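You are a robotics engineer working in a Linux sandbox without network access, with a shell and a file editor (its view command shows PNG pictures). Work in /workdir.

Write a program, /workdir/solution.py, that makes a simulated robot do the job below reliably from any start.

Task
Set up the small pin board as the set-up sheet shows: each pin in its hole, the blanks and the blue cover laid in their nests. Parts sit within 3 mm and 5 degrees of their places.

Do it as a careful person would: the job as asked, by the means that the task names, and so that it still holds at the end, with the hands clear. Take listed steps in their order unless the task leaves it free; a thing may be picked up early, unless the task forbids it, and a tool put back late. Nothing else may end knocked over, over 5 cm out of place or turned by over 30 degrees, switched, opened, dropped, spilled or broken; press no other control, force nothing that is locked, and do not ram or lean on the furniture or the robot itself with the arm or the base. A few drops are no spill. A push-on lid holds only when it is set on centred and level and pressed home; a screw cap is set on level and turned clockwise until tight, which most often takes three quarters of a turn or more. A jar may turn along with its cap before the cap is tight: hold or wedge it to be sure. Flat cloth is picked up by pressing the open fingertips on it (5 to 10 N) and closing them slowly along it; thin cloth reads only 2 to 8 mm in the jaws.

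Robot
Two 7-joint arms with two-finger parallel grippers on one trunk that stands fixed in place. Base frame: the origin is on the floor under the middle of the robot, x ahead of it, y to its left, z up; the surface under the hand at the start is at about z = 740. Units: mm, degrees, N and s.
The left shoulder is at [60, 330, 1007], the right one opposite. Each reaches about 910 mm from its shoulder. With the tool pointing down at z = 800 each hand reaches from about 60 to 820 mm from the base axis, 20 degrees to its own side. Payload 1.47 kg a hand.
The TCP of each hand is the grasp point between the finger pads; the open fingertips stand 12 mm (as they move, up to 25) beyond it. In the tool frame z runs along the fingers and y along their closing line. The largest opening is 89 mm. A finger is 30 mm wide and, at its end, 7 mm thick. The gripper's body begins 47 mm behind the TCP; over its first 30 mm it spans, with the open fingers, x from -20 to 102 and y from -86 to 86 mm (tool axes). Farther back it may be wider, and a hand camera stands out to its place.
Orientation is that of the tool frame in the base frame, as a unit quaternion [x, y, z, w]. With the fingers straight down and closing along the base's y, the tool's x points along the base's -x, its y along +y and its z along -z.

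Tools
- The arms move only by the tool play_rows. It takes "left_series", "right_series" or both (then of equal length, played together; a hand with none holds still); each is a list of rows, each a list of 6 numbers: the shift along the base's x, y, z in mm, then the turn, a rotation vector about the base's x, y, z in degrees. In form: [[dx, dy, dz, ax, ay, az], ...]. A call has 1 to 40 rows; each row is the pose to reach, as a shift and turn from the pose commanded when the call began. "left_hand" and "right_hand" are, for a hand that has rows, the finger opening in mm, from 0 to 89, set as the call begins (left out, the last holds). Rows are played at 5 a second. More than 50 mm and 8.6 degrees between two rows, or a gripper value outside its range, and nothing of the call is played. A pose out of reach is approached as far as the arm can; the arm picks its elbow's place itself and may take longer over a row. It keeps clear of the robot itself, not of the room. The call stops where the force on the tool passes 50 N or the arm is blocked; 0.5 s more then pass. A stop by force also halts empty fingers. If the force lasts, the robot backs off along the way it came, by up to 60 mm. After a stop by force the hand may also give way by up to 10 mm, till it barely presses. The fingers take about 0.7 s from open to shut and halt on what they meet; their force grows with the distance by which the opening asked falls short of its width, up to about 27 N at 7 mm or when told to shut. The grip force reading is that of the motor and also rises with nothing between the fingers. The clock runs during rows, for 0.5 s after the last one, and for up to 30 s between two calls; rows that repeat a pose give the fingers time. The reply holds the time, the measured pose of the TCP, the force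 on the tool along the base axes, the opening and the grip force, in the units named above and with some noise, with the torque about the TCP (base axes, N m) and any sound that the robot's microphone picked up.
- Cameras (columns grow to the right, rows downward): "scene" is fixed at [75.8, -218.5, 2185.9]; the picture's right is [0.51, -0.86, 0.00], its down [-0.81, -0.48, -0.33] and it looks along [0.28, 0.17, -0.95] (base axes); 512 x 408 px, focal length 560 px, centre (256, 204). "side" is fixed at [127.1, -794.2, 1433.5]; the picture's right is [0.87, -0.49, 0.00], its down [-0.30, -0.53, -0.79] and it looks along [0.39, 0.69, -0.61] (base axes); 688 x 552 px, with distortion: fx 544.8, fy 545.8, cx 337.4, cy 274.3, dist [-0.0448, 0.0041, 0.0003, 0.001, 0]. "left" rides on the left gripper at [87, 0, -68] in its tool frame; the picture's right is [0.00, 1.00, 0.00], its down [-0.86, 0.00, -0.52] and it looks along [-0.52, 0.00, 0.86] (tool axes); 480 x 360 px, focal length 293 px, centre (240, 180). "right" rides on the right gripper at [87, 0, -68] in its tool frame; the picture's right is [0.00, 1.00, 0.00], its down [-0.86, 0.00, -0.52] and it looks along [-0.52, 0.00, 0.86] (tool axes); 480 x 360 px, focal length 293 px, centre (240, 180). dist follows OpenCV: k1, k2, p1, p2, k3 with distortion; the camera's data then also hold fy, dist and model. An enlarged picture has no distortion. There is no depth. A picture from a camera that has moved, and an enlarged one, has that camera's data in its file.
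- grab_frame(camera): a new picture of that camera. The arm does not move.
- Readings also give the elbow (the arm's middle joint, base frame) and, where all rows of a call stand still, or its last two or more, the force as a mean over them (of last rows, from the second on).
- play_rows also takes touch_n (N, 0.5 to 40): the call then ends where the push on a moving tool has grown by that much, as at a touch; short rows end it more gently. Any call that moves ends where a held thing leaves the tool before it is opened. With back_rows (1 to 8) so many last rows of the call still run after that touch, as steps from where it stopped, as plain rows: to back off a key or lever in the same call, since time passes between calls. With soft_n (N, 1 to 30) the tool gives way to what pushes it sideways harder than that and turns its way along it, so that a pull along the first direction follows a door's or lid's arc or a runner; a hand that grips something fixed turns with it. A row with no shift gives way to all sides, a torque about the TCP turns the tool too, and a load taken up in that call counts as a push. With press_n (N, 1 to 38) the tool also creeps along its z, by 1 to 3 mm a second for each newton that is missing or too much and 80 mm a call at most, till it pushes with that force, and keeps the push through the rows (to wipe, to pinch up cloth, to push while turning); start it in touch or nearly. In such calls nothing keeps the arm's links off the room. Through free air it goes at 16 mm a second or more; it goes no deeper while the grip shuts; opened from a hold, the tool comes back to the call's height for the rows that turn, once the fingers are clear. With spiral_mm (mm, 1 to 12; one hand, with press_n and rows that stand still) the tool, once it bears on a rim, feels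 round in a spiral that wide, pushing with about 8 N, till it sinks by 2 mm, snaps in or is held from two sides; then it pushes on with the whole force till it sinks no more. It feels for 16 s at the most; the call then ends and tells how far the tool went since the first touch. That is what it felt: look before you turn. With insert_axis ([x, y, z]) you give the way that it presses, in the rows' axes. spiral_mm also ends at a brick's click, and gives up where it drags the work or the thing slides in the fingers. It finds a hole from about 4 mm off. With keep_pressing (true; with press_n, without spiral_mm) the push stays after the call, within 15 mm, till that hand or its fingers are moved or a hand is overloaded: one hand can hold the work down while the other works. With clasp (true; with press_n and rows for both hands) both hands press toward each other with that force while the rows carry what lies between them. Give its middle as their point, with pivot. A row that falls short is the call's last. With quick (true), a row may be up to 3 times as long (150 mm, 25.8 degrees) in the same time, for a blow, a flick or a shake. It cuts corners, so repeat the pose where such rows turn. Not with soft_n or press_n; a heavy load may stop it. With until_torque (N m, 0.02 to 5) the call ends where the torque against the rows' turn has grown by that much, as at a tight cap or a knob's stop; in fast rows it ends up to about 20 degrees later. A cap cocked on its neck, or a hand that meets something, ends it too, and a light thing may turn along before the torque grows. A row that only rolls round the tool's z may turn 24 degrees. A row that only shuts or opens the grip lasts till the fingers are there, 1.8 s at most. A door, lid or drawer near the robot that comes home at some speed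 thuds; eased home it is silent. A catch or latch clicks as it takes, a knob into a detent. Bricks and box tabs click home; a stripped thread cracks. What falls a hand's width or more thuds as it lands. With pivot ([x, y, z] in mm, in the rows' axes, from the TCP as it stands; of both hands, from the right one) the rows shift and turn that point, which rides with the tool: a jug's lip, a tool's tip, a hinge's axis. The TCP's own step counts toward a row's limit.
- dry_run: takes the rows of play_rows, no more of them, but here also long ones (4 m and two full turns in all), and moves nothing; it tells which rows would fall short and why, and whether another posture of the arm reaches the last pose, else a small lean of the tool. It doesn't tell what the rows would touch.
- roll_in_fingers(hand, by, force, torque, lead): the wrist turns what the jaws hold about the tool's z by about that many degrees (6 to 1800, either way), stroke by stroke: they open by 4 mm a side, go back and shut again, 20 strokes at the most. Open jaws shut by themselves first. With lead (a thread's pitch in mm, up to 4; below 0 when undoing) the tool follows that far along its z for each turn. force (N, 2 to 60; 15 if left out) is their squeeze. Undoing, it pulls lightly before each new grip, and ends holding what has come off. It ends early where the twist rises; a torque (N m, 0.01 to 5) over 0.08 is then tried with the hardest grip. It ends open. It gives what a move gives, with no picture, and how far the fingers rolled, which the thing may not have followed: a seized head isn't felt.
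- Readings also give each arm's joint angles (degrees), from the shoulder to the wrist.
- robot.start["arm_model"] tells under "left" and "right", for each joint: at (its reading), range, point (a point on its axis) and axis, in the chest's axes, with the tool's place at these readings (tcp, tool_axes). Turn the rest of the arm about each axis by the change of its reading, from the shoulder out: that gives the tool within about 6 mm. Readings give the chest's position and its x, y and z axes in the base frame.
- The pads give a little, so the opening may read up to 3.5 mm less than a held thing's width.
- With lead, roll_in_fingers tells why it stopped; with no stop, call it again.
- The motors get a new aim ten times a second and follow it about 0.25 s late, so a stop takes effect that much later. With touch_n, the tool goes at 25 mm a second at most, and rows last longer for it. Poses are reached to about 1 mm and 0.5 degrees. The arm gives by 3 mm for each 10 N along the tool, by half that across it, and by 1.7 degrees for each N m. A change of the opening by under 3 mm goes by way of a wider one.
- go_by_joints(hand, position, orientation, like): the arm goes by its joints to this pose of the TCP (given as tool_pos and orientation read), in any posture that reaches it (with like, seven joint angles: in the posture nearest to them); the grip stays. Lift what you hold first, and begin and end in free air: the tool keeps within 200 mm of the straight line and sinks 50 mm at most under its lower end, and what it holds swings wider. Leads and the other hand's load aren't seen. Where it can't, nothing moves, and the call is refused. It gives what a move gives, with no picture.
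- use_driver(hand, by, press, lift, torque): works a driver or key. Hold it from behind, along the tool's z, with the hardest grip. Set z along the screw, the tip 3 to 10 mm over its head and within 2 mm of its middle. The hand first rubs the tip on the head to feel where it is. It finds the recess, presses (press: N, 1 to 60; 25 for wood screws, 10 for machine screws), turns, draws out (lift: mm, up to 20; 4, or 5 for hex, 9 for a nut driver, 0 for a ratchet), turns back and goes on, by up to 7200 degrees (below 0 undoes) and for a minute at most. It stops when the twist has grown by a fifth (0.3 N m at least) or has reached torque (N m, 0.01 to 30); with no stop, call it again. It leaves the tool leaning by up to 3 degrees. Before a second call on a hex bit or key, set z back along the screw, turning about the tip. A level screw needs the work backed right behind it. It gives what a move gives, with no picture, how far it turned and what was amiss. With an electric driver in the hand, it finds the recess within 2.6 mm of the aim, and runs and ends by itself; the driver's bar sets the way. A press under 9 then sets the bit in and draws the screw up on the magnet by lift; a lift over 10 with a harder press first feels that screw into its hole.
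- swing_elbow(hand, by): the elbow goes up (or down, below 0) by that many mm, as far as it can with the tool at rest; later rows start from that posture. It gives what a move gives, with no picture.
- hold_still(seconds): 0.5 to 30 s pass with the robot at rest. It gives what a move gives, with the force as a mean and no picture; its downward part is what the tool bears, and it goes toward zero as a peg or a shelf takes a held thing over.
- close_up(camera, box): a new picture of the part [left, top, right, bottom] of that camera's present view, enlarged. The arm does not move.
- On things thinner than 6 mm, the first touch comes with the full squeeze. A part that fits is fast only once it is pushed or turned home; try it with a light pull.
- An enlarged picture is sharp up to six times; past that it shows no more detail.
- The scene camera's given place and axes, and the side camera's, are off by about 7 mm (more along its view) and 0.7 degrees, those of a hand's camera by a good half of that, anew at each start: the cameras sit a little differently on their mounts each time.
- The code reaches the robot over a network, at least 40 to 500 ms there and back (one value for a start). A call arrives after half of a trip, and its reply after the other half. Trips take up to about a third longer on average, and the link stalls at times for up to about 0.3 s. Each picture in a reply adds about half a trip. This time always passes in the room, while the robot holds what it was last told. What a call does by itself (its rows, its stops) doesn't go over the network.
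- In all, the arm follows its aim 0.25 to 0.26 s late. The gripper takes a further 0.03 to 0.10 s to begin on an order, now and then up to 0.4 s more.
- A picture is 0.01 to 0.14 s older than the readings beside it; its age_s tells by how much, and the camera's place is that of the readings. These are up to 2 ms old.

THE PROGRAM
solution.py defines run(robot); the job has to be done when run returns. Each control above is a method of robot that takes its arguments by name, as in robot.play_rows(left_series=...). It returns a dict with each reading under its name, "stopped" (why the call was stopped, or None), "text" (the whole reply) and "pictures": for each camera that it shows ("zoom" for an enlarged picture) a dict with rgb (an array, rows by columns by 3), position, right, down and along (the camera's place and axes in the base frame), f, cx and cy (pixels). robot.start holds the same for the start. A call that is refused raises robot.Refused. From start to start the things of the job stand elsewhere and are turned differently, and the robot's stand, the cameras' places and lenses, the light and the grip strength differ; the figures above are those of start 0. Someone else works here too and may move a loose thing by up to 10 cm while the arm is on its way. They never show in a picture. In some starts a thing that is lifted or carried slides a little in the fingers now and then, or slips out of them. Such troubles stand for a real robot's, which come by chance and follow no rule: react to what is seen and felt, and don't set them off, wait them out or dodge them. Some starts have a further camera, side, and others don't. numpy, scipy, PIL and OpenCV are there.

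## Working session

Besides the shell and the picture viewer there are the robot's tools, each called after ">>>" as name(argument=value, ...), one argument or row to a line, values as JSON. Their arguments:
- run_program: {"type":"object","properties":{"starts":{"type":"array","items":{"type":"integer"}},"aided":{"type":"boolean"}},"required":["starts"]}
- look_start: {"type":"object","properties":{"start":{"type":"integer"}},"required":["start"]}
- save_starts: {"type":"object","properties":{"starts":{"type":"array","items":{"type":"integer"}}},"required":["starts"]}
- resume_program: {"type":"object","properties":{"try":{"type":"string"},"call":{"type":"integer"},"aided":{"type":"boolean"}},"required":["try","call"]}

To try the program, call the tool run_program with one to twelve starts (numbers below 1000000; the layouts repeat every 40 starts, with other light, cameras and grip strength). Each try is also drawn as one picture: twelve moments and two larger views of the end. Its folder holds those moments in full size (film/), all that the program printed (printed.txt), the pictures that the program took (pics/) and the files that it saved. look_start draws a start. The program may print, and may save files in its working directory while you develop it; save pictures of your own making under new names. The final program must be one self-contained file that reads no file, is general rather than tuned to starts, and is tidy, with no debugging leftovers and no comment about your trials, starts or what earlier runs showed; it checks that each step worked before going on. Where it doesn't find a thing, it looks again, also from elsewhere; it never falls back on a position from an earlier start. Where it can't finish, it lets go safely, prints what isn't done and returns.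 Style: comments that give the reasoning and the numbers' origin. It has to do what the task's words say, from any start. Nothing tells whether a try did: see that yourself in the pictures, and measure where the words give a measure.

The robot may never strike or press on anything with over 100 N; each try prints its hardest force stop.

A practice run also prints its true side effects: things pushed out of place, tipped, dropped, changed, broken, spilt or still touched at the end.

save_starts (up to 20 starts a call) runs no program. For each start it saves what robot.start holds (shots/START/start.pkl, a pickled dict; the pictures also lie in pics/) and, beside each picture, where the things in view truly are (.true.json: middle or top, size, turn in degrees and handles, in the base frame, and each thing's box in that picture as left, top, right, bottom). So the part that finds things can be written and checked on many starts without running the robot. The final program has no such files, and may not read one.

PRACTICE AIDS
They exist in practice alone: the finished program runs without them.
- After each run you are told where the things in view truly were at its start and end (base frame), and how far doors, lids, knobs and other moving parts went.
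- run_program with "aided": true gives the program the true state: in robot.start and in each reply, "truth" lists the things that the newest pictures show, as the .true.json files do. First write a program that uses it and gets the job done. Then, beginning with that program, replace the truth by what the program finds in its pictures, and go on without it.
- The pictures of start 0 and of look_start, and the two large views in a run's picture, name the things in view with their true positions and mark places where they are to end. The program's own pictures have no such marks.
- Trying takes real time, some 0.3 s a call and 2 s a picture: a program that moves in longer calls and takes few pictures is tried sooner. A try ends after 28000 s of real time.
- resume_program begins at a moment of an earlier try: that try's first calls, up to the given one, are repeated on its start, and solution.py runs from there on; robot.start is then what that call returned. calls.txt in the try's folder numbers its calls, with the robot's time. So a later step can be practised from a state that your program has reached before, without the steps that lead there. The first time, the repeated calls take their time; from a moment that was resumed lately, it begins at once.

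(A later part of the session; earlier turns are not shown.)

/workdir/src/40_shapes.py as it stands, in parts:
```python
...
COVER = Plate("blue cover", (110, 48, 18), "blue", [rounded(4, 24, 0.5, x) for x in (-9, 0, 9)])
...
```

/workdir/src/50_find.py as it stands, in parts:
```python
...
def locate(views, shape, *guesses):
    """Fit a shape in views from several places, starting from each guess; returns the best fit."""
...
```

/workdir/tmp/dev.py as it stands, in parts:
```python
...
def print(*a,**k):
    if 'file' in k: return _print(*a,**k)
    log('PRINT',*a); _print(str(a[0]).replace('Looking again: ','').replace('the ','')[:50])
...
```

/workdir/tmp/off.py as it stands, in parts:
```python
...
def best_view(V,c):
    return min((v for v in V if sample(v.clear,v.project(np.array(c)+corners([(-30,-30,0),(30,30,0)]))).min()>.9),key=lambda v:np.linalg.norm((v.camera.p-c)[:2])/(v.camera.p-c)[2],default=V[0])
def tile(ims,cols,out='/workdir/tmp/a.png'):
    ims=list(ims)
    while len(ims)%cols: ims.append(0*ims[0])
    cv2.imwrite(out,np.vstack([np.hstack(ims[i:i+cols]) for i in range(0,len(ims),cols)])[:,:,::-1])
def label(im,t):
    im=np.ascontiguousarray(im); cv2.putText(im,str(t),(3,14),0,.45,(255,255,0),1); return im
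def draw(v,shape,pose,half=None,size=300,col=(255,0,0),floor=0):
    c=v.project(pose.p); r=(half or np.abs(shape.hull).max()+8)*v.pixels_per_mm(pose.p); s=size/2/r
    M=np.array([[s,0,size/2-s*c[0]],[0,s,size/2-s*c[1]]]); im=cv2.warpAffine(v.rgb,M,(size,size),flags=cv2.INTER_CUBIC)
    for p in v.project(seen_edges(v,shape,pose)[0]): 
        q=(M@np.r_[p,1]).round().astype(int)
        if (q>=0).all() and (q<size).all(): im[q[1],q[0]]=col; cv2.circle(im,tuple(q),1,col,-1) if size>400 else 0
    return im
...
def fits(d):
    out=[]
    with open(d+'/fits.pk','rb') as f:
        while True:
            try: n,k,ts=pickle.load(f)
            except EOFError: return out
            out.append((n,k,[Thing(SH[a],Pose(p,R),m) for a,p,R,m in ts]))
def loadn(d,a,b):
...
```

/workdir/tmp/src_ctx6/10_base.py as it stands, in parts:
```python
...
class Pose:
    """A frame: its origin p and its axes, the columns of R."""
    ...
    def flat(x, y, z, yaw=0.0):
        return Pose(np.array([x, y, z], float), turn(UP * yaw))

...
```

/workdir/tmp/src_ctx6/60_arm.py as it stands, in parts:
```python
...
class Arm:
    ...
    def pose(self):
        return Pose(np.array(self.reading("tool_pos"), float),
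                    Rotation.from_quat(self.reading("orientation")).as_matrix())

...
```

>>> run_program(
  starts=[80,81,83,84,86,87,89,90,91,93,94,96],
  aided=true,
)

```text
start 80: the program ran to its end; ended at 794 s after 493 calls; force stops 0; side effects: none; picture: runs/028_start80/film.png
truly, at the start (base frame, mm): nest pin middle [271.0, 190.0, 771.0], turned -67.0 degrees; nest pin middle [335.0, 78.0, 771.0], turned 125.0 degrees; nest pin middle [509.0, 329.0, 771.0], turned -116.0 degrees; nest pin middle [478.0, 410.0, 771.0], turned -98.0 degrees; nest pin middle [394.0, 146.0, 767.0], turned 12.0 degrees; nest pin middle [295.0, 70.0, 771.0], turned 46.0 degrees; nest pin middle [317.0, 397.0, 748.0], turned 0.0 degrees; nest pin middle [601.0, 394.0, 771.0], turned 75.0 degrees; nest pin middle [606.0, 200.0, 771.0], turned -119.0 degrees; nest pin middle [268.0, 242.0, 771.0], turned -102.0 degrees; nest pin middle [634.0, -7.0, 771.0], turned -42.0 degrees; strip blank middle [389.0, -435.0, 761.0], turned -72.0 degrees; strip blank middle [542.0, -387.0, 761.0], turned -72.0 degrees; notched blank middle [465.0, -411.0, 761.0], turned -72.0 degrees; notched blank middle [618.0, -362.0, 761.0], turned -72.0 degrees; pierced blank middle [572.0, 291.0, 761.0], turned -89.0 degrees
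truly, at the end (base frame, mm): nest pin middle [571.0, -178.0, 778.0], turned -74.0 degrees; nest pin middle [571.0, -114.0, 778.0], turned 131.0 degrees; nest pin middle [443.0, 78.0, 778.0], turned -146.0 degrees; nest pin middle [411.0, 110.0, 778.0], turned -118.0 degrees; nest pin middle [571.0, 78.0, 778.0], turned 176.0 degrees; nest pin middle [539.0, -82.0, 778.0], turned 36.0 degrees; nest pin middle [539.0, 110.0, 778.0], turned -12.0 degrees; nest pin middle [571.0, 14.0, 778.0], turned 81.0 degrees; nest pin middle [443.0, 14.0, 778.0], turned -125.0 degrees; nest pin middle [411.0, -82.0, 778.0], turned -109.0 degrees; nest pin middle [411.0, -178.0, 778.0], turned -42.0 degrees; strip blank middle [539.0, 42.0, 763.0], turned 90.0 degrees; strip blank middle [539.0, 42.0, 761.0], turned 90.0 degrees; notched blank middle [539.0, -143.0, 763.0], turned -90.0 degrees; notched blank middle [539.0, -143.0, 761.0], turned -90.0 degrees; pierced blank middle [412.0, -130.0, 761.0], turned -90.0 degrees
The board is set up.

start 81: the program ran to its end; ended at 922 s after 491 calls; force stops 0; side effects: none; picture: runs/028_start81/film.png
truly, at the start (base frame, mm): nest pin middle [368.0, 496.0, 771.0], turned 56.0 degrees; nest pin middle [218.0, 300.0, 771.0], turned 29.0 degrees; nest pin middle [536.0, 393.0, 771.0], turned 73.0 degrees; nest pin middle [254.0, 64.0, 771.0], turned -153.0 degrees; nest pin middle [235.0, 144.0, 771.0], turned 53.0 degrees; nest pin middle [537.0, 333.0, 771.0], turned 91.0 degrees; nest pin middle [434.0, 178.0, 771.0], turned 171.0 degrees; nest pin middle [336.0, 171.0, 767.0], turned 10.0 degrees; nest pin middle [611.0, 335.0, 771.0], turned -1.0 degrees; nest pin middle [509.0, 201.0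, 771.0], turned 44.0 degrees; nest pin middle [285.0, 118.0, 771.0], turned -112.0 degrees; strip blank middle [332.0, -411.0, 761.0], turned -72.0 degrees; strip blank middle [484.0, -363.0, 761.0], turned -72.0 degrees; notched blank middle [408.0, -387.0, 761.0], turned -72.0 degrees; notched blank middle [560.0, -338.0, 761.0], turned -72.0 degrees; pierced blank middle [574.0, 228.0, 761.0], turned -86.0 degrees
truly, at the end (base frame, mm): nest pin middle [521.0, 78.0, 778.0], turned 51.0 degrees; nest pin middle [361.0, -178.0, 778.0], turned 34.0 degrees; nest pin middle [521.0, 14.0, 778.0], turned 68.0 degrees; nest pin middle [489.0, -82.0, 778.0], turned -154.0 degrees; nest pin middle [521.0, -178.0, 778.0], turned 47.0 degrees; nest pin middle [393.0, 78.0, 778.0], turned 56.0 degrees; nest pin middle [361.0, -82.0, 778.0], turned 166.0 degrees; nest pin middle [489.0, 110.0, 778.0], turned 34.0 degrees; nest pin middle [361.0, 110.0, 778.0], turned -37.0 degrees; nest pin middle [393.0, 14.0, 778.0], turned 52.0 degrees; nest pin middle [521.0, -114.0, 778.0], turned -106.0 degrees; strip blank middle [489.0, 41.0, 763.0], turned 90.0 degrees; strip blank middle [488.0, 41.0, 761.0], turned 89.0 degrees; notched blank middle [488.0, -143.0, 763.0], turned -90.0 degrees; notched blank middle [488.0, -143.0, 761.0], turned -90.0 degrees; pierced blank middle [362.0, -130.0, 761.0], turned -90.0 degrees
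The board is set up.

start 83: the program ran to its end; ended at 836 s after 534 calls; force stops 0; side effects: none; picture: runs/028_start83/film.png
truly, at the start (base frame, mm): nest pin middle [235.0, 87.0, 771.0], turned 101.0 degrees; nest pin middle [213.0, 38.0, 771.0], turned 2.0 degrees; nest pin middle [224.0, 189.0, 771.0], turned 134.0 degrees; nest pin middle [282.0, 456.0, 771.0], turned -117.0 degrees; nest pin middle [220.0, 305.0, 771.0], turned -54.0 degrees; nest pin middle [514.0, 231.0, 771.0], turned -48.0 degrees; nest pin middle [337.0, 494.0, 771.0], turned 14.0 degrees; nest pin middle [584.0, 110.0, 771.0], turned 155.0 degrees; nest pin middle [222.0, 448.0, 771.0], turned 97.0 degrees; nest pin middle [447.0, 219.0, 771.0], turned -111.0 degrees; nest pin middle [423.0, 265.0, 771.0], turned 12.0 degrees; strip blank middle [282.0, -348.0, 761.0], turned -84.0 degrees; strip blank middle [441.0, -331.0, 761.0], turned -84.0 degrees; notched blank middle [362.0, -339.0, 761.0], turned -84.0 degrees; notched blank middle [521.0, -322.0, 761.0], turned -84.0 degrees; pierced blank middle [564.0, 357.0, 761.0], turned -94.0 degrees
truly, at the end (base frame, mm): nest pin middle [521.0, -64.0, 778.0], turned 97.0 degrees; nest pin middle [489.0, -32.0, 778.0], turned 11.0 degrees; nest pin middle [521.0, -128.0, 778.0], turned 140.0 degrees; nest pin middle [521.0, 128.0, 778.0], turned -111.0 degrees; nest pin middle [361.0, -32.0, 778.0], turned -48.0 degrees; nest pin middle [361.0, 160.0, 778.0], turned -63.0 degrees; nest pin middle [489.0, 160.0, 778.0], turned 14.0 degrees; nest pin middle [393.0, 64.0, 778.0], turned 146.0 degrees; nest pin middle [521.0, 64.0, 778.0], turned 102.0 degrees; nest pin middle [361.0,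 -128.0, 778.0], turned -140.0 degrees; nest pin middle [393.0, 128.0, 778.0], turned -11.0 degrees; strip blank middle [489.0, 92.0, 763.0], turned -90.0 degrees; strip blank middle [489.0, 92.0, 761.0], turned 89.0 degrees; notched blank middle [489.0, -93.0, 763.0], turned -90.0 degrees; notched blank middle [489.0, -94.0, 761.0], turned -90.0 degrees; pierced blank middle [361.0, -80.0, 761.0], turned 90.0 degrees
The board is set up.

start 84: the program ran to its end; ended at 778 s after 473 calls; force stops 0; side effects: none; picture: runs/028_start84/film.png
truly, at the start (base frame, mm): nest pin middle [579.0, 266.0, 771.0], turned -88.0 degrees; nest pin middle [510.0, 356.0, 771.0], turned -155.0 degrees; nest pin middle [362.0, 348.0, 771.0], turned -139.0 degrees; nest pin middle [362.0, -195.0, 771.0], turned 24.0 degrees; nest pin middle [389.0, -15.0, 771.0], turned 56.0 degrees; nest pin middle [663.0, 192.0, 771.0], turned 170.0 degrees; nest pin middle [640.0, 263.0, 771.0], turned 58.0 degrees; nest pin middle [427.0, 316.0, 771.0], turned 85.0 degrees; nest pin middle [527.0, 125.0, 771.0], turned 99.0 degrees; nest pin middle [530.0, 312.0, 771.0], turned 138.0 degrees; nest pin middle [660.0, 13.0, 771.0], turned 3.0 degrees; strip blank middle [370.0, -399.0, 761.0], turned -108.0 degrees; strip blank middle [522.0, -448.0, 761.0], turned -108.0 degrees; notched blank middle [446.0, -423.0, 761.0], turned -108.0 degrees; notched blank middle [598.0, -473.0, 761.0], turned -108.0 degrees; pierced blank middle [593.0, 161.0, 761.0], turned -88.0 degrees
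truly, at the end (base frame, mm): nest pin middle [493.0, -22.0, 778.0], turned -124.0 degrees; nest pin middle [621.0, -22.0, 778.0], turned -154.0 degrees; nest pin middle [493.0, -86.0, 778.0], turned -132.0 degrees; nest pin middle [589.0, -182.0, 778.0], turned 18.0 degrees; nest pin middle [621.0, -214.0, 778.0], turned 51.0 degrees; nest pin middle [621.0, -86.0, 778.0], turned 164.0 degrees; nest pin middle [589.0, 10.0, 778.0], turned 52.0 degrees; nest pin middle [461.0, -278.0, 778.0], turned 47.0 degrees; nest pin middle [621.0, -278.0, 778.0], turned 92.0 degrees; nest pin middle [461.0, 10.0, 778.0], turned 118.0 degrees; nest pin middle [461.0, -182.0, 778.0], turned -11.0 degrees; strip blank middle [589.0, -58.0, 763.0], turned -91.0 degrees; strip blank middle [588.0, -59.0, 761.0], turned -89.0 degrees; notched blank middle [588.0, -242.0, 763.0], turned -90.0 degrees; notched blank middle [589.0, -242.0, 761.0], turned -90.0 degrees; pierced blank middle [462.0, -230.0, 761.0], turned -90.0 degrees
The board is set up.

start 86: the program ran to its end; ended at 1149 s after 640 calls; force stops 0; side effects: none; picture: runs/028_start86/film.png
truly, at the start (base frame, mm): nest pin middle [320.0, 49.0, 771.0], turned 90.0 degrees; nest pin middle [328.0, 247.0, 771.0], turned -56.0 degrees; nest pin middle [468.0, 390.0, 771.0], turned 169.0 degrees; nest pin middle [569.0, 315.0, 771.0], turned 67.0 degrees; nest pin middle [348.0, 375.0, 771.0], turned -50.0 degrees; nest pin middle [511.0, 372.0, 771.0], turned -172.0 degrees; nest pin middle [358.0, -23.0, 771.0], turned -144.0 degrees; nest pin middle [358.0, 76.0, 771.0], turned 166.0 degrees; nest pin middle [516.0, 307.0, 771.0], turned -3.0 degrees; nest pin middle [429.0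, 28.0, 778.0], turned -143.0 degrees; nest pin middle [690.0, 90.0, 771.0], turned 45.0 degrees; strip blank middle [407.0, -422.0, 761.0], turned -107.0 degrees; strip blank middle [560.0, -467.0, 761.0], turned -107.0 degrees; notched blank middle [483.0, -444.0, 761.0], turned -107.0 degrees; notched blank middle [637.0, -490.0, 761.0], turned -107.0 degrees; pierced blank middle [637.0, 189.0, 761.0], turned -93.0 degrees
truly, at the end (base frame, mm): nest pin middle [621.0, -164.0, 778.0], turned 101.0 degrees; nest pin middle [461.0, -228.0, 778.0], turned 4.0 degrees; nest pin middle [621.0, 28.0, 778.0], turned 170.0 degrees; nest pin middle [621.0, -36.0, 778.0], turned 66.0 degrees; nest pin middle [493.0, 28.0, 778.0], turned -79.0 degrees; nest pin middle [589.0, 60.0, 778.0], turned -170.0 degrees; nest pin middle [589.0, -132.0, 778.0], turned -146.0 degrees; nest pin middle [621.0, -228.0, 778.0], turned 168.0 degrees; nest pin middle [461.0, 60.0, 778.0], turned -12.0 degrees; nest pin middle [461.0, -132.0, 778.0], turned -137.0 degrees; nest pin middle [493.0, -36.0, 778.0], turned 55.0 degrees; strip blank middle [589.0, -8.0, 761.0], turned -90.0 degrees; strip blank middle [589.0, -8.0, 763.0], turned -90.0 degrees; notched blank middle [589.0, -194.0, 761.0], turned -90.0 degrees; notched blank middle [589.0, -193.0, 763.0], turned -90.0 degrees; pierced blank middle [462.0, -181.0, 761.0], turned -90.0 degrees
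pin is not where it was
pierced blank slipped out of fingers
The board is set up.

start 87: the program ran to its end; ended at 1055 s after 656 calls; force stops 0; side effects: none; picture: runs/028_start87/film.png
truly, at the start (base frame, mm): nest pin middle [610.0, 393.0, 771.0], turned -106.0 degrees; nest pin middle [337.0, 465.0, 771.0], turned 30.0 degrees; nest pin middle [214.0, 19.0, 771.0], turned 41.0 degrees; nest pin middle [616.0, 249.0, 771.0], turned 168.0 degrees; nest pin middle [424.0, 189.0, 771.0], turned -133.0 degrees; nest pin middle [229.0, 253.0, 771.0], turned -31.0 degrees; nest pin middle [599.0, 206.0, 771.0], turned 85.0 degrees; nest pin middle [244.0, 151.0, 771.0], turned 17.0 degrees; nest pin middle [359.0, 145.0, 767.0], turned 37.0 degrees; nest pin middle [460.0, 191.0, 771.0], turned 16.0 degrees; nest pin middle [261.0, 70.0, 771.0], turned -35.0 degrees; strip blank middle [311.0, -414.0, 761.0], turned -83.0 degrees; strip blank middle [470.0, -393.0, 761.0], turned -83.0 degrees; notched blank middle [390.0, -403.0, 761.0], turned -83.0 degrees; notched blank middle [549.0, -382.0, 761.0], turned -83.0 degrees; pierced blank middle [530.0, 270.0, 761.0], turned -90.0 degrees
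truly, at the end (base frame, mm): nest pin middle [521.0, 78.0, 778.0], turned -101.0 degrees; nest pin middle [521.0, 14.0, 778.0], turned 14.0 degrees; nest pin middle [489.0, -82.0, 778.0], turned 35.0 degrees; nest pin middle [361.0, 110.0, 778.0], turned 139.0 degrees; nest pin middle [361.0, -178.0, 778.0], turned -133.0 degrees; nest pin middle [361.0, -82.0, 778.0], turned -31.0 degrees; nest pin middle [393.0, 78.0, 778.0], turned 39.0 degrees; nest pin middle [521.0, -178.0, 778.0], turned 11.0 degrees; nest pin middle [489.0, 110.0, 778.0], turned 123.0 degrees; nest pin middle [393.0, 14.0, 778.0], turned 16.0 degrees; nest pin middle [521.0, -114.0, 778.0], turned -41.0 degrees; strip blank middle [489.0, 41.0, 763.0], turned 90.0 degrees; strip blank middle [489.0, 41.0, 761.0], turned 90.0 degrees; notched blank middle [488.0, -143.0, 763.0], turned -90.0 degrees; notched blank middle [489.0, -143.0, 761.0], turned -90.0 degrees; pierced blank middle [361.0, -131.0, 761.0], turned -90.0 degrees
strip blank slipped out of fingers
strip blank is not where it was
blue cover slipped out of fingers
The board is set up.

start 89: the program ran to its end; ended at 1024 s after 535 calls; force stops 0; side effects: none; picture: runs/028_start89/film.png
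truly, at the start (base frame, mm): nest pin middle [220.0, -89.0, 771.0], turned -38.0 degrees; nest pin middle [268.0, 132.0, 771.0], turned 38.0 degrees; nest pin middle [583.0, 191.0, 771.0], turned 170.0 degrees; nest pin middle [224.0, 264.0, 748.0], turned -99.0 degrees; nest pin middle [225.0, 327.0, 771.0], turned -147.0 degrees; nest pin middle [361.0, 46.0, 778.0], turned 24.0 degrees; nest pin middle [543.0, 361.0, 771.0], turned -41.0 degrees; nest pin middle [259.0, -222.0, 771.0], turned 139.0 degrees; nest pin middle [402.0, 431.0, 771.0], turned 176.0 degrees; nest pin middle [486.0, 375.0, 771.0], turned 109.0 degrees; nest pin middle [433.0, 182.0, 748.0], turned 88.0 degrees; strip blank middle [247.0, -340.0, 761.0], turned -98.0 degrees; strip blank middle [405.0, -362.0, 761.0], turned -98.0 degrees; notched blank middle [326.0, -351.0, 761.0], turned -98.0 degrees; notched blank middle [485.0, -373.0, 761.0], turned -98.0 degrees; pierced blank middle [514.0, 258.0, 761.0], turned -87.0 degrees
truly, at the end (base frame, mm): nest pin middle [521.0, -114.0, 778.0], turned -31.0 degrees; nest pin middle [361.0, -82.0, 778.0], turned 38.0 degrees; nest pin middle [393.0, 14.0, 778.0], turned 168.0 degrees; nest pin middle [489.0, 110.0, 778.0], turned 101.0 degrees; nest pin middle [361.0, -178.0, 778.0], turned -141.0 degrees; nest pin middle [521.0, -178.0, 778.0], turned 23.0 degrees; nest pin middle [521.0, 14.0, 778.0], turned -40.0 degrees; nest pin middle [489.0, -82.0, 778.0], turned 140.0 degrees; nest pin middle [361.0, 110.0, 778.0], turned 162.0 degrees; nest pin middle [393.0, 78.0, 778.0], turned 84.0 degrees; nest pin middle [521.0, 78.0, 778.0], turned 125.0 degrees; strip blank middle [488.0, 42.0, 763.0], turned -90.0 degrees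; strip blank middle [489.0, 42.0, 761.0], turned -90.0 degrees; notched blank middle [488.0, -142.0, 763.0], turned -90.0 degrees; notched blank middle [488.0, -143.0, 761.0], turned -90.0 degrees; pierced blank middle [362.0, -131.0, 761.0], turned -90.0 degrees
The board is set up.

start 90: the program ran to its end; ended at 904 s after 570 calls; force stops 0; side effects: none; picture: runs/028_start90/film.png
truly, at the start (base frame, mm): nest pin middle [360.0, -47.0, 771.0], turned -128.0 degrees; nest pin middle [346.0, -88.0, 771.0], turned 65.0 degrees; nest pin middle [337.0, 9.0, 771.0], turned -71.0 degrees; nest pin middle [561.0, 106.0, 771.0], turned -116.0 degrees; nest pin middle [319.0, 95.0, 771.0], turned 55.0 degrees; nest pin middle [314.0, 306.0, 771.0], turned -175.0 degrees; nest pin middle [358.0, -146.0, 771.0], turned -145.0 degrees; nest pin middle [418.0, 352.0, 771.0], turned 130.0 degrees; nest pin middle [683.0, 36.0, 748.0], turned 114.0 degrees; nest pin middle [630.0, 105.0, 771.0], turned -138.0 degrees; nest pin middle [399.0, 52.0, 771.0], turned 122.0 degrees; strip blank middle [355.0, -405.0, 761.0], turned -93.0 degrees; strip blank middle [514.0, -414.0, 761.0], turned -93.0 degrees; notched blank middle [434.0, -410.0, 761.0], turned -93.0 degrees; notched blank middle [594.0, -418.0, 761.0], turned -93.0 degrees; pierced blank middle [642.0, 205.0, 761.0], turned -75.0 degrees
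truly, at the end (base frame, mm): nest pin middle [621.0, -278.0, 778.0], turned -127.0 degrees; nest pin middle [621.0, -214.0, 778.0], turned 65.0 degrees; nest pin middle [461.0, -182.0, 778.0], turned -79.0 degrees; nest pin middle [493.0, -22.0, 778.0], turned -144.0 degrees; nest pin middle [461.0, -278.0, 778.0], turned 55.0 degrees; nest pin middle [461.0, 10.0, 778.0], turned 177.0 degrees; nest pin middle [589.0, -182.0, 778.0], turned -146.0 degrees; nest pin middle [621.0, -22.0, 778.0], turned 91.0 degrees; nest pin middle [589.0, 10.0, 778.0], turned 13.0 degrees; nest pin middle [621.0, -86.0, 778.0], turned -139.0 degrees; nest pin middle [493.0, -86.0, 778.0], turned 123.0 degrees; strip blank middle [589.0, -58.0, 763.0], turned -90.0 degrees; strip blank middle [589.0, -59.0, 761.0], turned -90.0 degrees; notched blank middle [589.0, -242.0, 763.0], turned -90.0 degrees; notched blank middle [589.0, -242.0, 761.0], turned -90.0 degrees; pierced blank middle [461.0, -230.0, 761.0], turned -90.0 degrees
fingers missed pin
The board is set up.

start 91: the program ran to its end; ended at 1054 s after 507 calls; force stops 0; side effects: none; picture: runs/028_start91/film.png
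truly, at the start (base frame, mm): nest pin middle [269.0, 141.0, 771.0], turned 174.0 degrees; nest pin middle [315.0, 81.0, 748.0], turned 88.0 degrees; nest pin middle [296.0, -14.0, 771.0], turned -148.0 degrees; nest pin middle [613.0, 196.0, 771.0], turned 68.0 degrees; nest pin middle [472.0, 185.0, 771.0], turned 78.0 degrees; nest pin middle [485.0, 479.0, 771.0], turned -136.0 degrees; nest pin middle [363.0, 424.0, 771.0], turned -76.0 degrees; nest pin middle [640.0, 107.0, 771.0], turned 12.0 degrees; nest pin middle [324.0, 446.0, 771.0], turned -61.0 degrees; nest pin middle [634.0, 281.0, 771.0], turned 155.0 degrees; nest pin middle [333.0, 17.0, 771.0], turned -90.0 degrees; strip blank middle [312.0, -403.0, 761.0], turned -78.0 degrees; strip blank middle [468.0, -370.0, 761.0], turned -78.0 degrees; notched blank middle [390.0, -386.0, 761.0], turned -78.0 degrees; notched blank middle [546.0, -353.0, 761.0], turned -78.0 degrees; pierced blank middle [575.0, 294.0, 761.0], turned -94.0 degrees
truly, at the end (base frame, mm): nest pin middle [571.0, -178.0, 778.0], turned 172.0 degrees; nest pin middle [539.0, 110.0, 778.0], turned -10.0 degrees; nest pin middle [539.0, -82.0, 778.0], turned -148.0 degrees; nest pin middle [443.0, 14.0, 778.0], turned 69.0 degrees; nest pin middle [411.0, -82.0, 778.0], turned 84.0 degrees; nest pin middle [571.0, 78.0, 778.0], turned -135.0 degrees; nest pin middle [443.0, 78.0, 778.0], turned -78.0 degrees; nest pin middle [411.0, -178.0, 778.0], turned 16.0 degrees; nest pin middle [411.0, 110.0, 778.0], turned -60.0 degrees; nest pin middle [571.0, 14.0, 778.0], turned 155.0 degrees; nest pin middle [571.0, -114.0, 778.0], turned -97.0 degrees; strip blank middle [539.0, 42.0, 763.0], turned 89.0 degrees;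 strip blank middle [539.0, 41.0, 761.0], turned 90.0 degrees; notched blank middle [539.0, -142.0, 763.0], turned -90.0 degrees; notched blank middle [539.0, -142.0, 761.0], turned -90.0 degrees; pierced blank middle [411.0, -130.0, 761.0], turned -90.0 degrees
The board is set up.

start 93: the program ran to its end; ended at 819 s after 490 calls; force stops 0; side effects: none; picture: runs/028_start93/film.png
truly, at the start (base frame, mm): nest pin middle [522.0, 72.0, 748.0], turned -179.0 degrees; nest pin middle [540.0, 82.0, 771.0], turned -160.0 degrees; nest pin middle [368.0, 319.0, 771.0], turned -21.0 degrees; nest pin middle [495.0, 129.0, 771.0], turned 168.0 degrees; nest pin middle [459.0, 316.0, 771.0], turned 4.0 degrees; nest pin middle [293.0, -155.0, 771.0], turned -90.0 degrees; nest pin middle [372.0, 365.0, 771.0], turned 36.0 degrees; nest pin middle [514.0, 327.0, 771.0], turned 27.0 degrees; nest pin middle [641.0, 65.0, 771.0], turned -150.0 degrees; nest pin middle [324.0, 372.0, 771.0], turned -132.0 degrees; nest pin middle [302.0, -205.0, 771.0], turned 0.0 degrees; strip blank middle [346.0, -457.0, 761.0], turned -96.0 degrees; strip blank middle [505.0, -474.0, 761.0], turned -96.0 degrees; notched blank middle [425.0, -465.0, 761.0], turned -96.0 degrees; notched blank middle [584.0, -483.0, 761.0], turned -96.0 degrees; pierced blank middle [599.0, 161.0, 761.0], turned -94.0 degrees
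truly, at the end (base frame, mm): nest pin middle [411.0, 10.0, 778.0], turned 168.0 degrees; nest pin middle [571.0, -278.0, 778.0], turned -160.0 degrees; nest pin middle [443.0, -86.0, 778.0], turned -16.0 degrees; nest pin middle [411.0, -182.0, 778.0], turned 162.0 degrees; nest pin middle [571.0, -86.0, 778.0], turned 18.0 degrees; nest pin middle [571.0, -214.0, 778.0], turned -90.0 degrees; nest pin middle [571.0, -22.0, 778.0], turned 31.0 degrees; nest pin middle [539.0, 10.0, 778.0], turned 27.0 degrees; nest pin middle [411.0, -278.0, 778.0], turned -156.0 degrees; nest pin middle [443.0, -22.0, 778.0], turned -133.0 degrees; nest pin middle [539.0, -182.0, 778.0], turned 0.0 degrees; strip blank middle [539.0, -58.0, 763.0], turned -90.0 degrees; strip blank middle [539.0, -59.0, 761.0], turned 90.0 degrees; notched blank middle [539.0, -243.0, 763.0], turned -90.0 degrees; notched blank middle [539.0, -243.0, 761.0], turned -90.0 degrees; pierced blank middle [411.0, -231.0, 761.0], turned -91.0 degrees
The board is set up.

start 94: the program ran to its end; ended at 814 s after 467 calls; force stops 0; side effects: none; picture: runs/028_start94/film.png
truly, at the start (base frame, mm): nest pin middle [404.0, 416.0, 771.0], turned 79.0 degrees; nest pin middle [564.0, 351.0, 771.0], turned -170.0 degrees; nest pin middle [366.0, -48.0, 748.0], turned -91.0 degrees; nest pin middle [355.0, 130.0, 771.0], turned 86.0 degrees; nest pin middle [672.0, 373.0, 771.0], turned 121.0 degrees; nest pin middle [598.0, 440.0, 771.0], turned 173.0 degrees; nest pin middle [322.0, 233.0, 771.0], turned 143.0 degrees; nest pin middle [356.0, 96.0, 771.0], turned 87.0 degrees; nest pin middle [675.0, 152.0, 771.0], turned -51.0 degrees; nest pin middle [337.0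, 53.0, 771.0], turned 115.0 degrees; nest pin middle [361.0, 482.0, 771.0], turned -99.0 degrees; strip blank middle [362.0, -396.0, 761.0], turned -80.0 degrees; strip blank middle [520.0, -368.0, 761.0], turned -80.0 degrees; notched blank middle [441.0, -382.0, 761.0], turned -80.0 degrees; notched blank middle [599.0, -354.0, 761.0], turned -80.0 degrees; pierced blank middle [641.0, 267.0, 761.0], turned -100.0 degrees
truly, at the end (base frame, mm): nest pin middle [493.0, 14.0, 778.0], turned 73.0 degrees; nest pin middle [493.0, 78.0, 778.0], turned 167.0 degrees; nest pin middle [589.0, 110.0, 778.0], turned 88.0 degrees; nest pin middle [621.0, -178.0, 778.0], turned 65.0 degrees; nest pin middle [621.0, 14.0, 778.0], turned 121.0 degrees; nest pin middle [621.0, 78.0, 778.0], turned 174.0 degrees; nest pin middle [461.0, -82.0, 778.0], turned 143.0 degrees; nest pin middle [621.0, -114.0, 778.0], turned 107.0 degrees; nest pin middle [461.0, -178.0, 778.0], turned -90.0 degrees; nest pin middle [589.0, -82.0, 778.0], turned 121.0 degrees; nest pin middle [461.0, 110.0, 778.0], turned -108.0 degrees; strip blank middle [589.0, 42.0, 763.0], turned -90.0 degrees; strip blank middle [589.0, 41.0, 761.0], turned 89.0 degrees; notched blank middle [588.0, -143.0, 763.0], turned -90.0 degrees; notched blank middle [589.0, -142.0, 761.0], turned -90.0 degrees; pierced blank middle [462.0, -131.0, 761.0], turned -90.0 degrees
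The board is set up.

start 96: the program ran to its end; ended at 852 s after 533 calls; force stops 0; side effects: none; picture: runs/028_start96/film.png
truly, at the start (base frame, mm): nest pin middle [399.0, 416.0, 771.0], turned 112.0 degrees; nest pin middle [594.0, 180.0, 771.0], turned -80.0 degrees; nest pin middle [305.0, -95.0, 771.0], turned -8.0 degrees; nest pin middle [646.0, 215.0, 771.0], turned -128.0 degrees; nest pin middle [285.0, 443.0, 771.0], turned -110.0 degrees; nest pin middle [639.0, 272.0, 771.0], turned 19.0 degrees; nest pin middle [507.0, 338.0, 771.0], turned 31.0 degrees; nest pin middle [481.0, 149.0, 771.0], turned -34.0 degrees; nest pin middle [281.0, 80.0, 771.0], turned -24.0 degrees; nest pin middle [316.0, 13.0, 748.0], turned -91.0 degrees; nest pin middle [510.0, 435.0, 771.0], turned -176.0 degrees; strip blank middle [346.0, -372.0, 761.0], turned -96.0 degrees; strip blank middle [505.0, -388.0, 761.0], turned -96.0 degrees; notched blank middle [426.0, -380.0, 761.0], turned -96.0 degrees; notched blank middle [585.0, -396.0, 761.0], turned -96.0 degrees; pierced blank middle [580.0, 270.0, 761.0], turned -90.0 degrees
truly, at the end (base frame, mm): nest pin middle [411.0, 110.0, 778.0], turned 103.0 degrees; nest pin middle [411.0, -82.0, 778.0], turned -80.0 degrees; nest pin middle [539.0, -82.0, 778.0], turned -11.0 degrees; nest pin middle [411.0, -178.0, 778.0], turned -127.0 degrees; nest pin middle [443.0, 78.0, 778.0], turned -147.0 degrees; nest pin middle [571.0, 14.0, 778.0], turned 9.0 degrees; nest pin middle [443.0, 14.0, 778.0], turned 31.0 degrees; nest pin middle [571.0, -178.0, 778.0], turned -33.0 degrees; nest pin middle [571.0, -114.0, 778.0], turned -19.0 degrees; nest pin middle [539.0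, 110.0, 778.0], turned 4.0 degrees; nest pin middle [571.0, 78.0, 778.0], turned -172.0 degrees; strip blank middle [538.0, 42.0, 763.0], turned -90.0 degrees; strip blank middle [539.0, 42.0, 761.0], turned -90.0 degrees; notched blank middle [538.0, -142.0, 763.0], turned -90.0 degrees; notched blank middle [538.0, -142.0, 761.0], turned -90.0 degrees; pierced blank middle [411.0, -130.0, 761.0], turned -90.0 degrees
The board is set up.
```

```bash
cd /workdir; for s in 86 87 90; do grep -v -e '   \. ' -e 'FAIL in' runs/028_start$s/log.txt | grep -B1 -A3 -E 'PRINT.*(not where|missed)' | sed -E 's/ +/ /g' | cut -c1-140; echo; done; ls runs/028_start80 | grep -v '^v' | tr '\n' ' '; ls runs/028_start80/film runs/028_start80/pics | sed -n '1,18p;$p' | tr '\n' ' '; cat > tmp/cov.py <<'E'
# cov.py run : the board at the end, from the program's last four pictures, with the cover's due outline
exec(open('/workdir/tmp/off.py').read())
ims=[]
for d in sorted(glob.glob(f'/workdir/runs/{sys.argv[1]}_start*')):
    F=fits(d); n,k,T=F[-1]; V=loadn(d,n-3,n); b=(T[0].pose.p/25).round()*25; due=Pose.flat(b[0]-64,b[1]+97,778,-90)
    t=locate(V,COVER,due); print(d.split('start')[1],(t.pose.p-due.p).round(1),round(t.pose.yaw+90,1),round(t.merit,2),end=' | ')
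    ims.append(label(draw(best_view(V,due.p),COVER,due,half=75,size=200),d.split('start')[1]))
tile(ims,6)
E
python3 tmp/cov.py 028
```

```text
573 inspect v 54 pin [328.3 247. 771.5] tilt 0 yaw 6 m 0.71 moved [0.4 0.6 0. ] err [0.3 0. 0.5] tilt 0/0
602 PRINT Looking again: the pin is not where it was
659 STOCK v 56 71 17 9 real 1015
659 + pin [ 477.4 -212.7 768. ] tilt 90 yaw 39 m 0.54 err [ 0.4 -1.7 0. ] tilt 90/90
693 MOVE pin [ 477.4 -212.7 768. ] tilt 90 yaw 39 m 0.54 -> pin in J2 right cost 9.4 op 34.0 tilts 45 45 camz 0.7

702 inspect v 80 strip blank [ 344.4 -410.6 754.8] tilt 19 yaw 97 m 0.78 moved [0.8 0.2 0.9] err [0.4 0.4 0.8] tilt 19/19
719 PRINT Looking again: the strip blank is not where it was
765 STOCK v 83 98 17 9 real 1448
765 + strip blank [ 312.4 -414.3 762. ] tilt 0 yaw 97 m 0.90 err [ 0.4 -0.3 1. ] tilt 0/0
776 MOVE strip blank [ 312.4 -414.3 762. ] tilt 0 yaw 97 m 0.90 -> second strip blank right cost 4.0 op 66 tilts 0 0 camz 0.0

174 inspect v 27 pin [497.6 -15. 768. ] tilt 90 yaw 90 m 0.62 moved [-0.3 0.4 0. ] err [-0.4 -0. 0. ] tilt 90/90
181 PRINT Looking again: the fingers missed the pin
228 STOCK v 28 43 17 9 real 498
228 + pin [527. -66.4 768. ] tilt 90 yaw 77 m 0.55 err [-0. -0.4 0. ] tilt 90/90
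258 MOVE pin [527. -66.4 768. ] tilt 90 yaw 77 m 0.55 -> pin in A6 right cost 5.0 op 34.0 tilts 30 60 camz -0.5

calls.txt film film.png fits.pk log.txt pics printed.txt solution.py runs/028_start80/film: 00_0s.png 01_26s.png 02_63s.png 03_90s.png 04_155s.png 05_198s.png 06_265s.png 07_329s.png 08_407s.png 09_503s.png 10_668s.png 11_794s.png  runs/028_start80/pics: 000_left.json 000_left.png 000_right.json 534_left.png 80 [-0.5 -0.5  0. ] 0.5 0.72 | 81 [-0.6 -1.1  0. ] -0.1 0.73 | 83 [-0.7 -0.9  0. ] -0.1 0.73 | 84 [ 0.4 -1.6  0. ] 0.2 0.75 | 86 [ 0.1 -2.5  0. ] 0.0 0.74 | 87 [ 0.1 -1.2  0. ] 0.3 0.73 | 89 [ 0.4 -1.5  0. ] 0.1 0.74 | 90 [-0.5 -1.1  0. ] 0.2 0.72 | 91 [-0.4 -1.5  0. ] -0.1 0.71 | 93 [ 0.7 -1.7  0. ] 0.6 0.76 | 94 [ 0.5 -1.3  0. ] 0.3 0.76 | 96 [-0.4 -2.2  0. ] -0.3 0.74 | 
```

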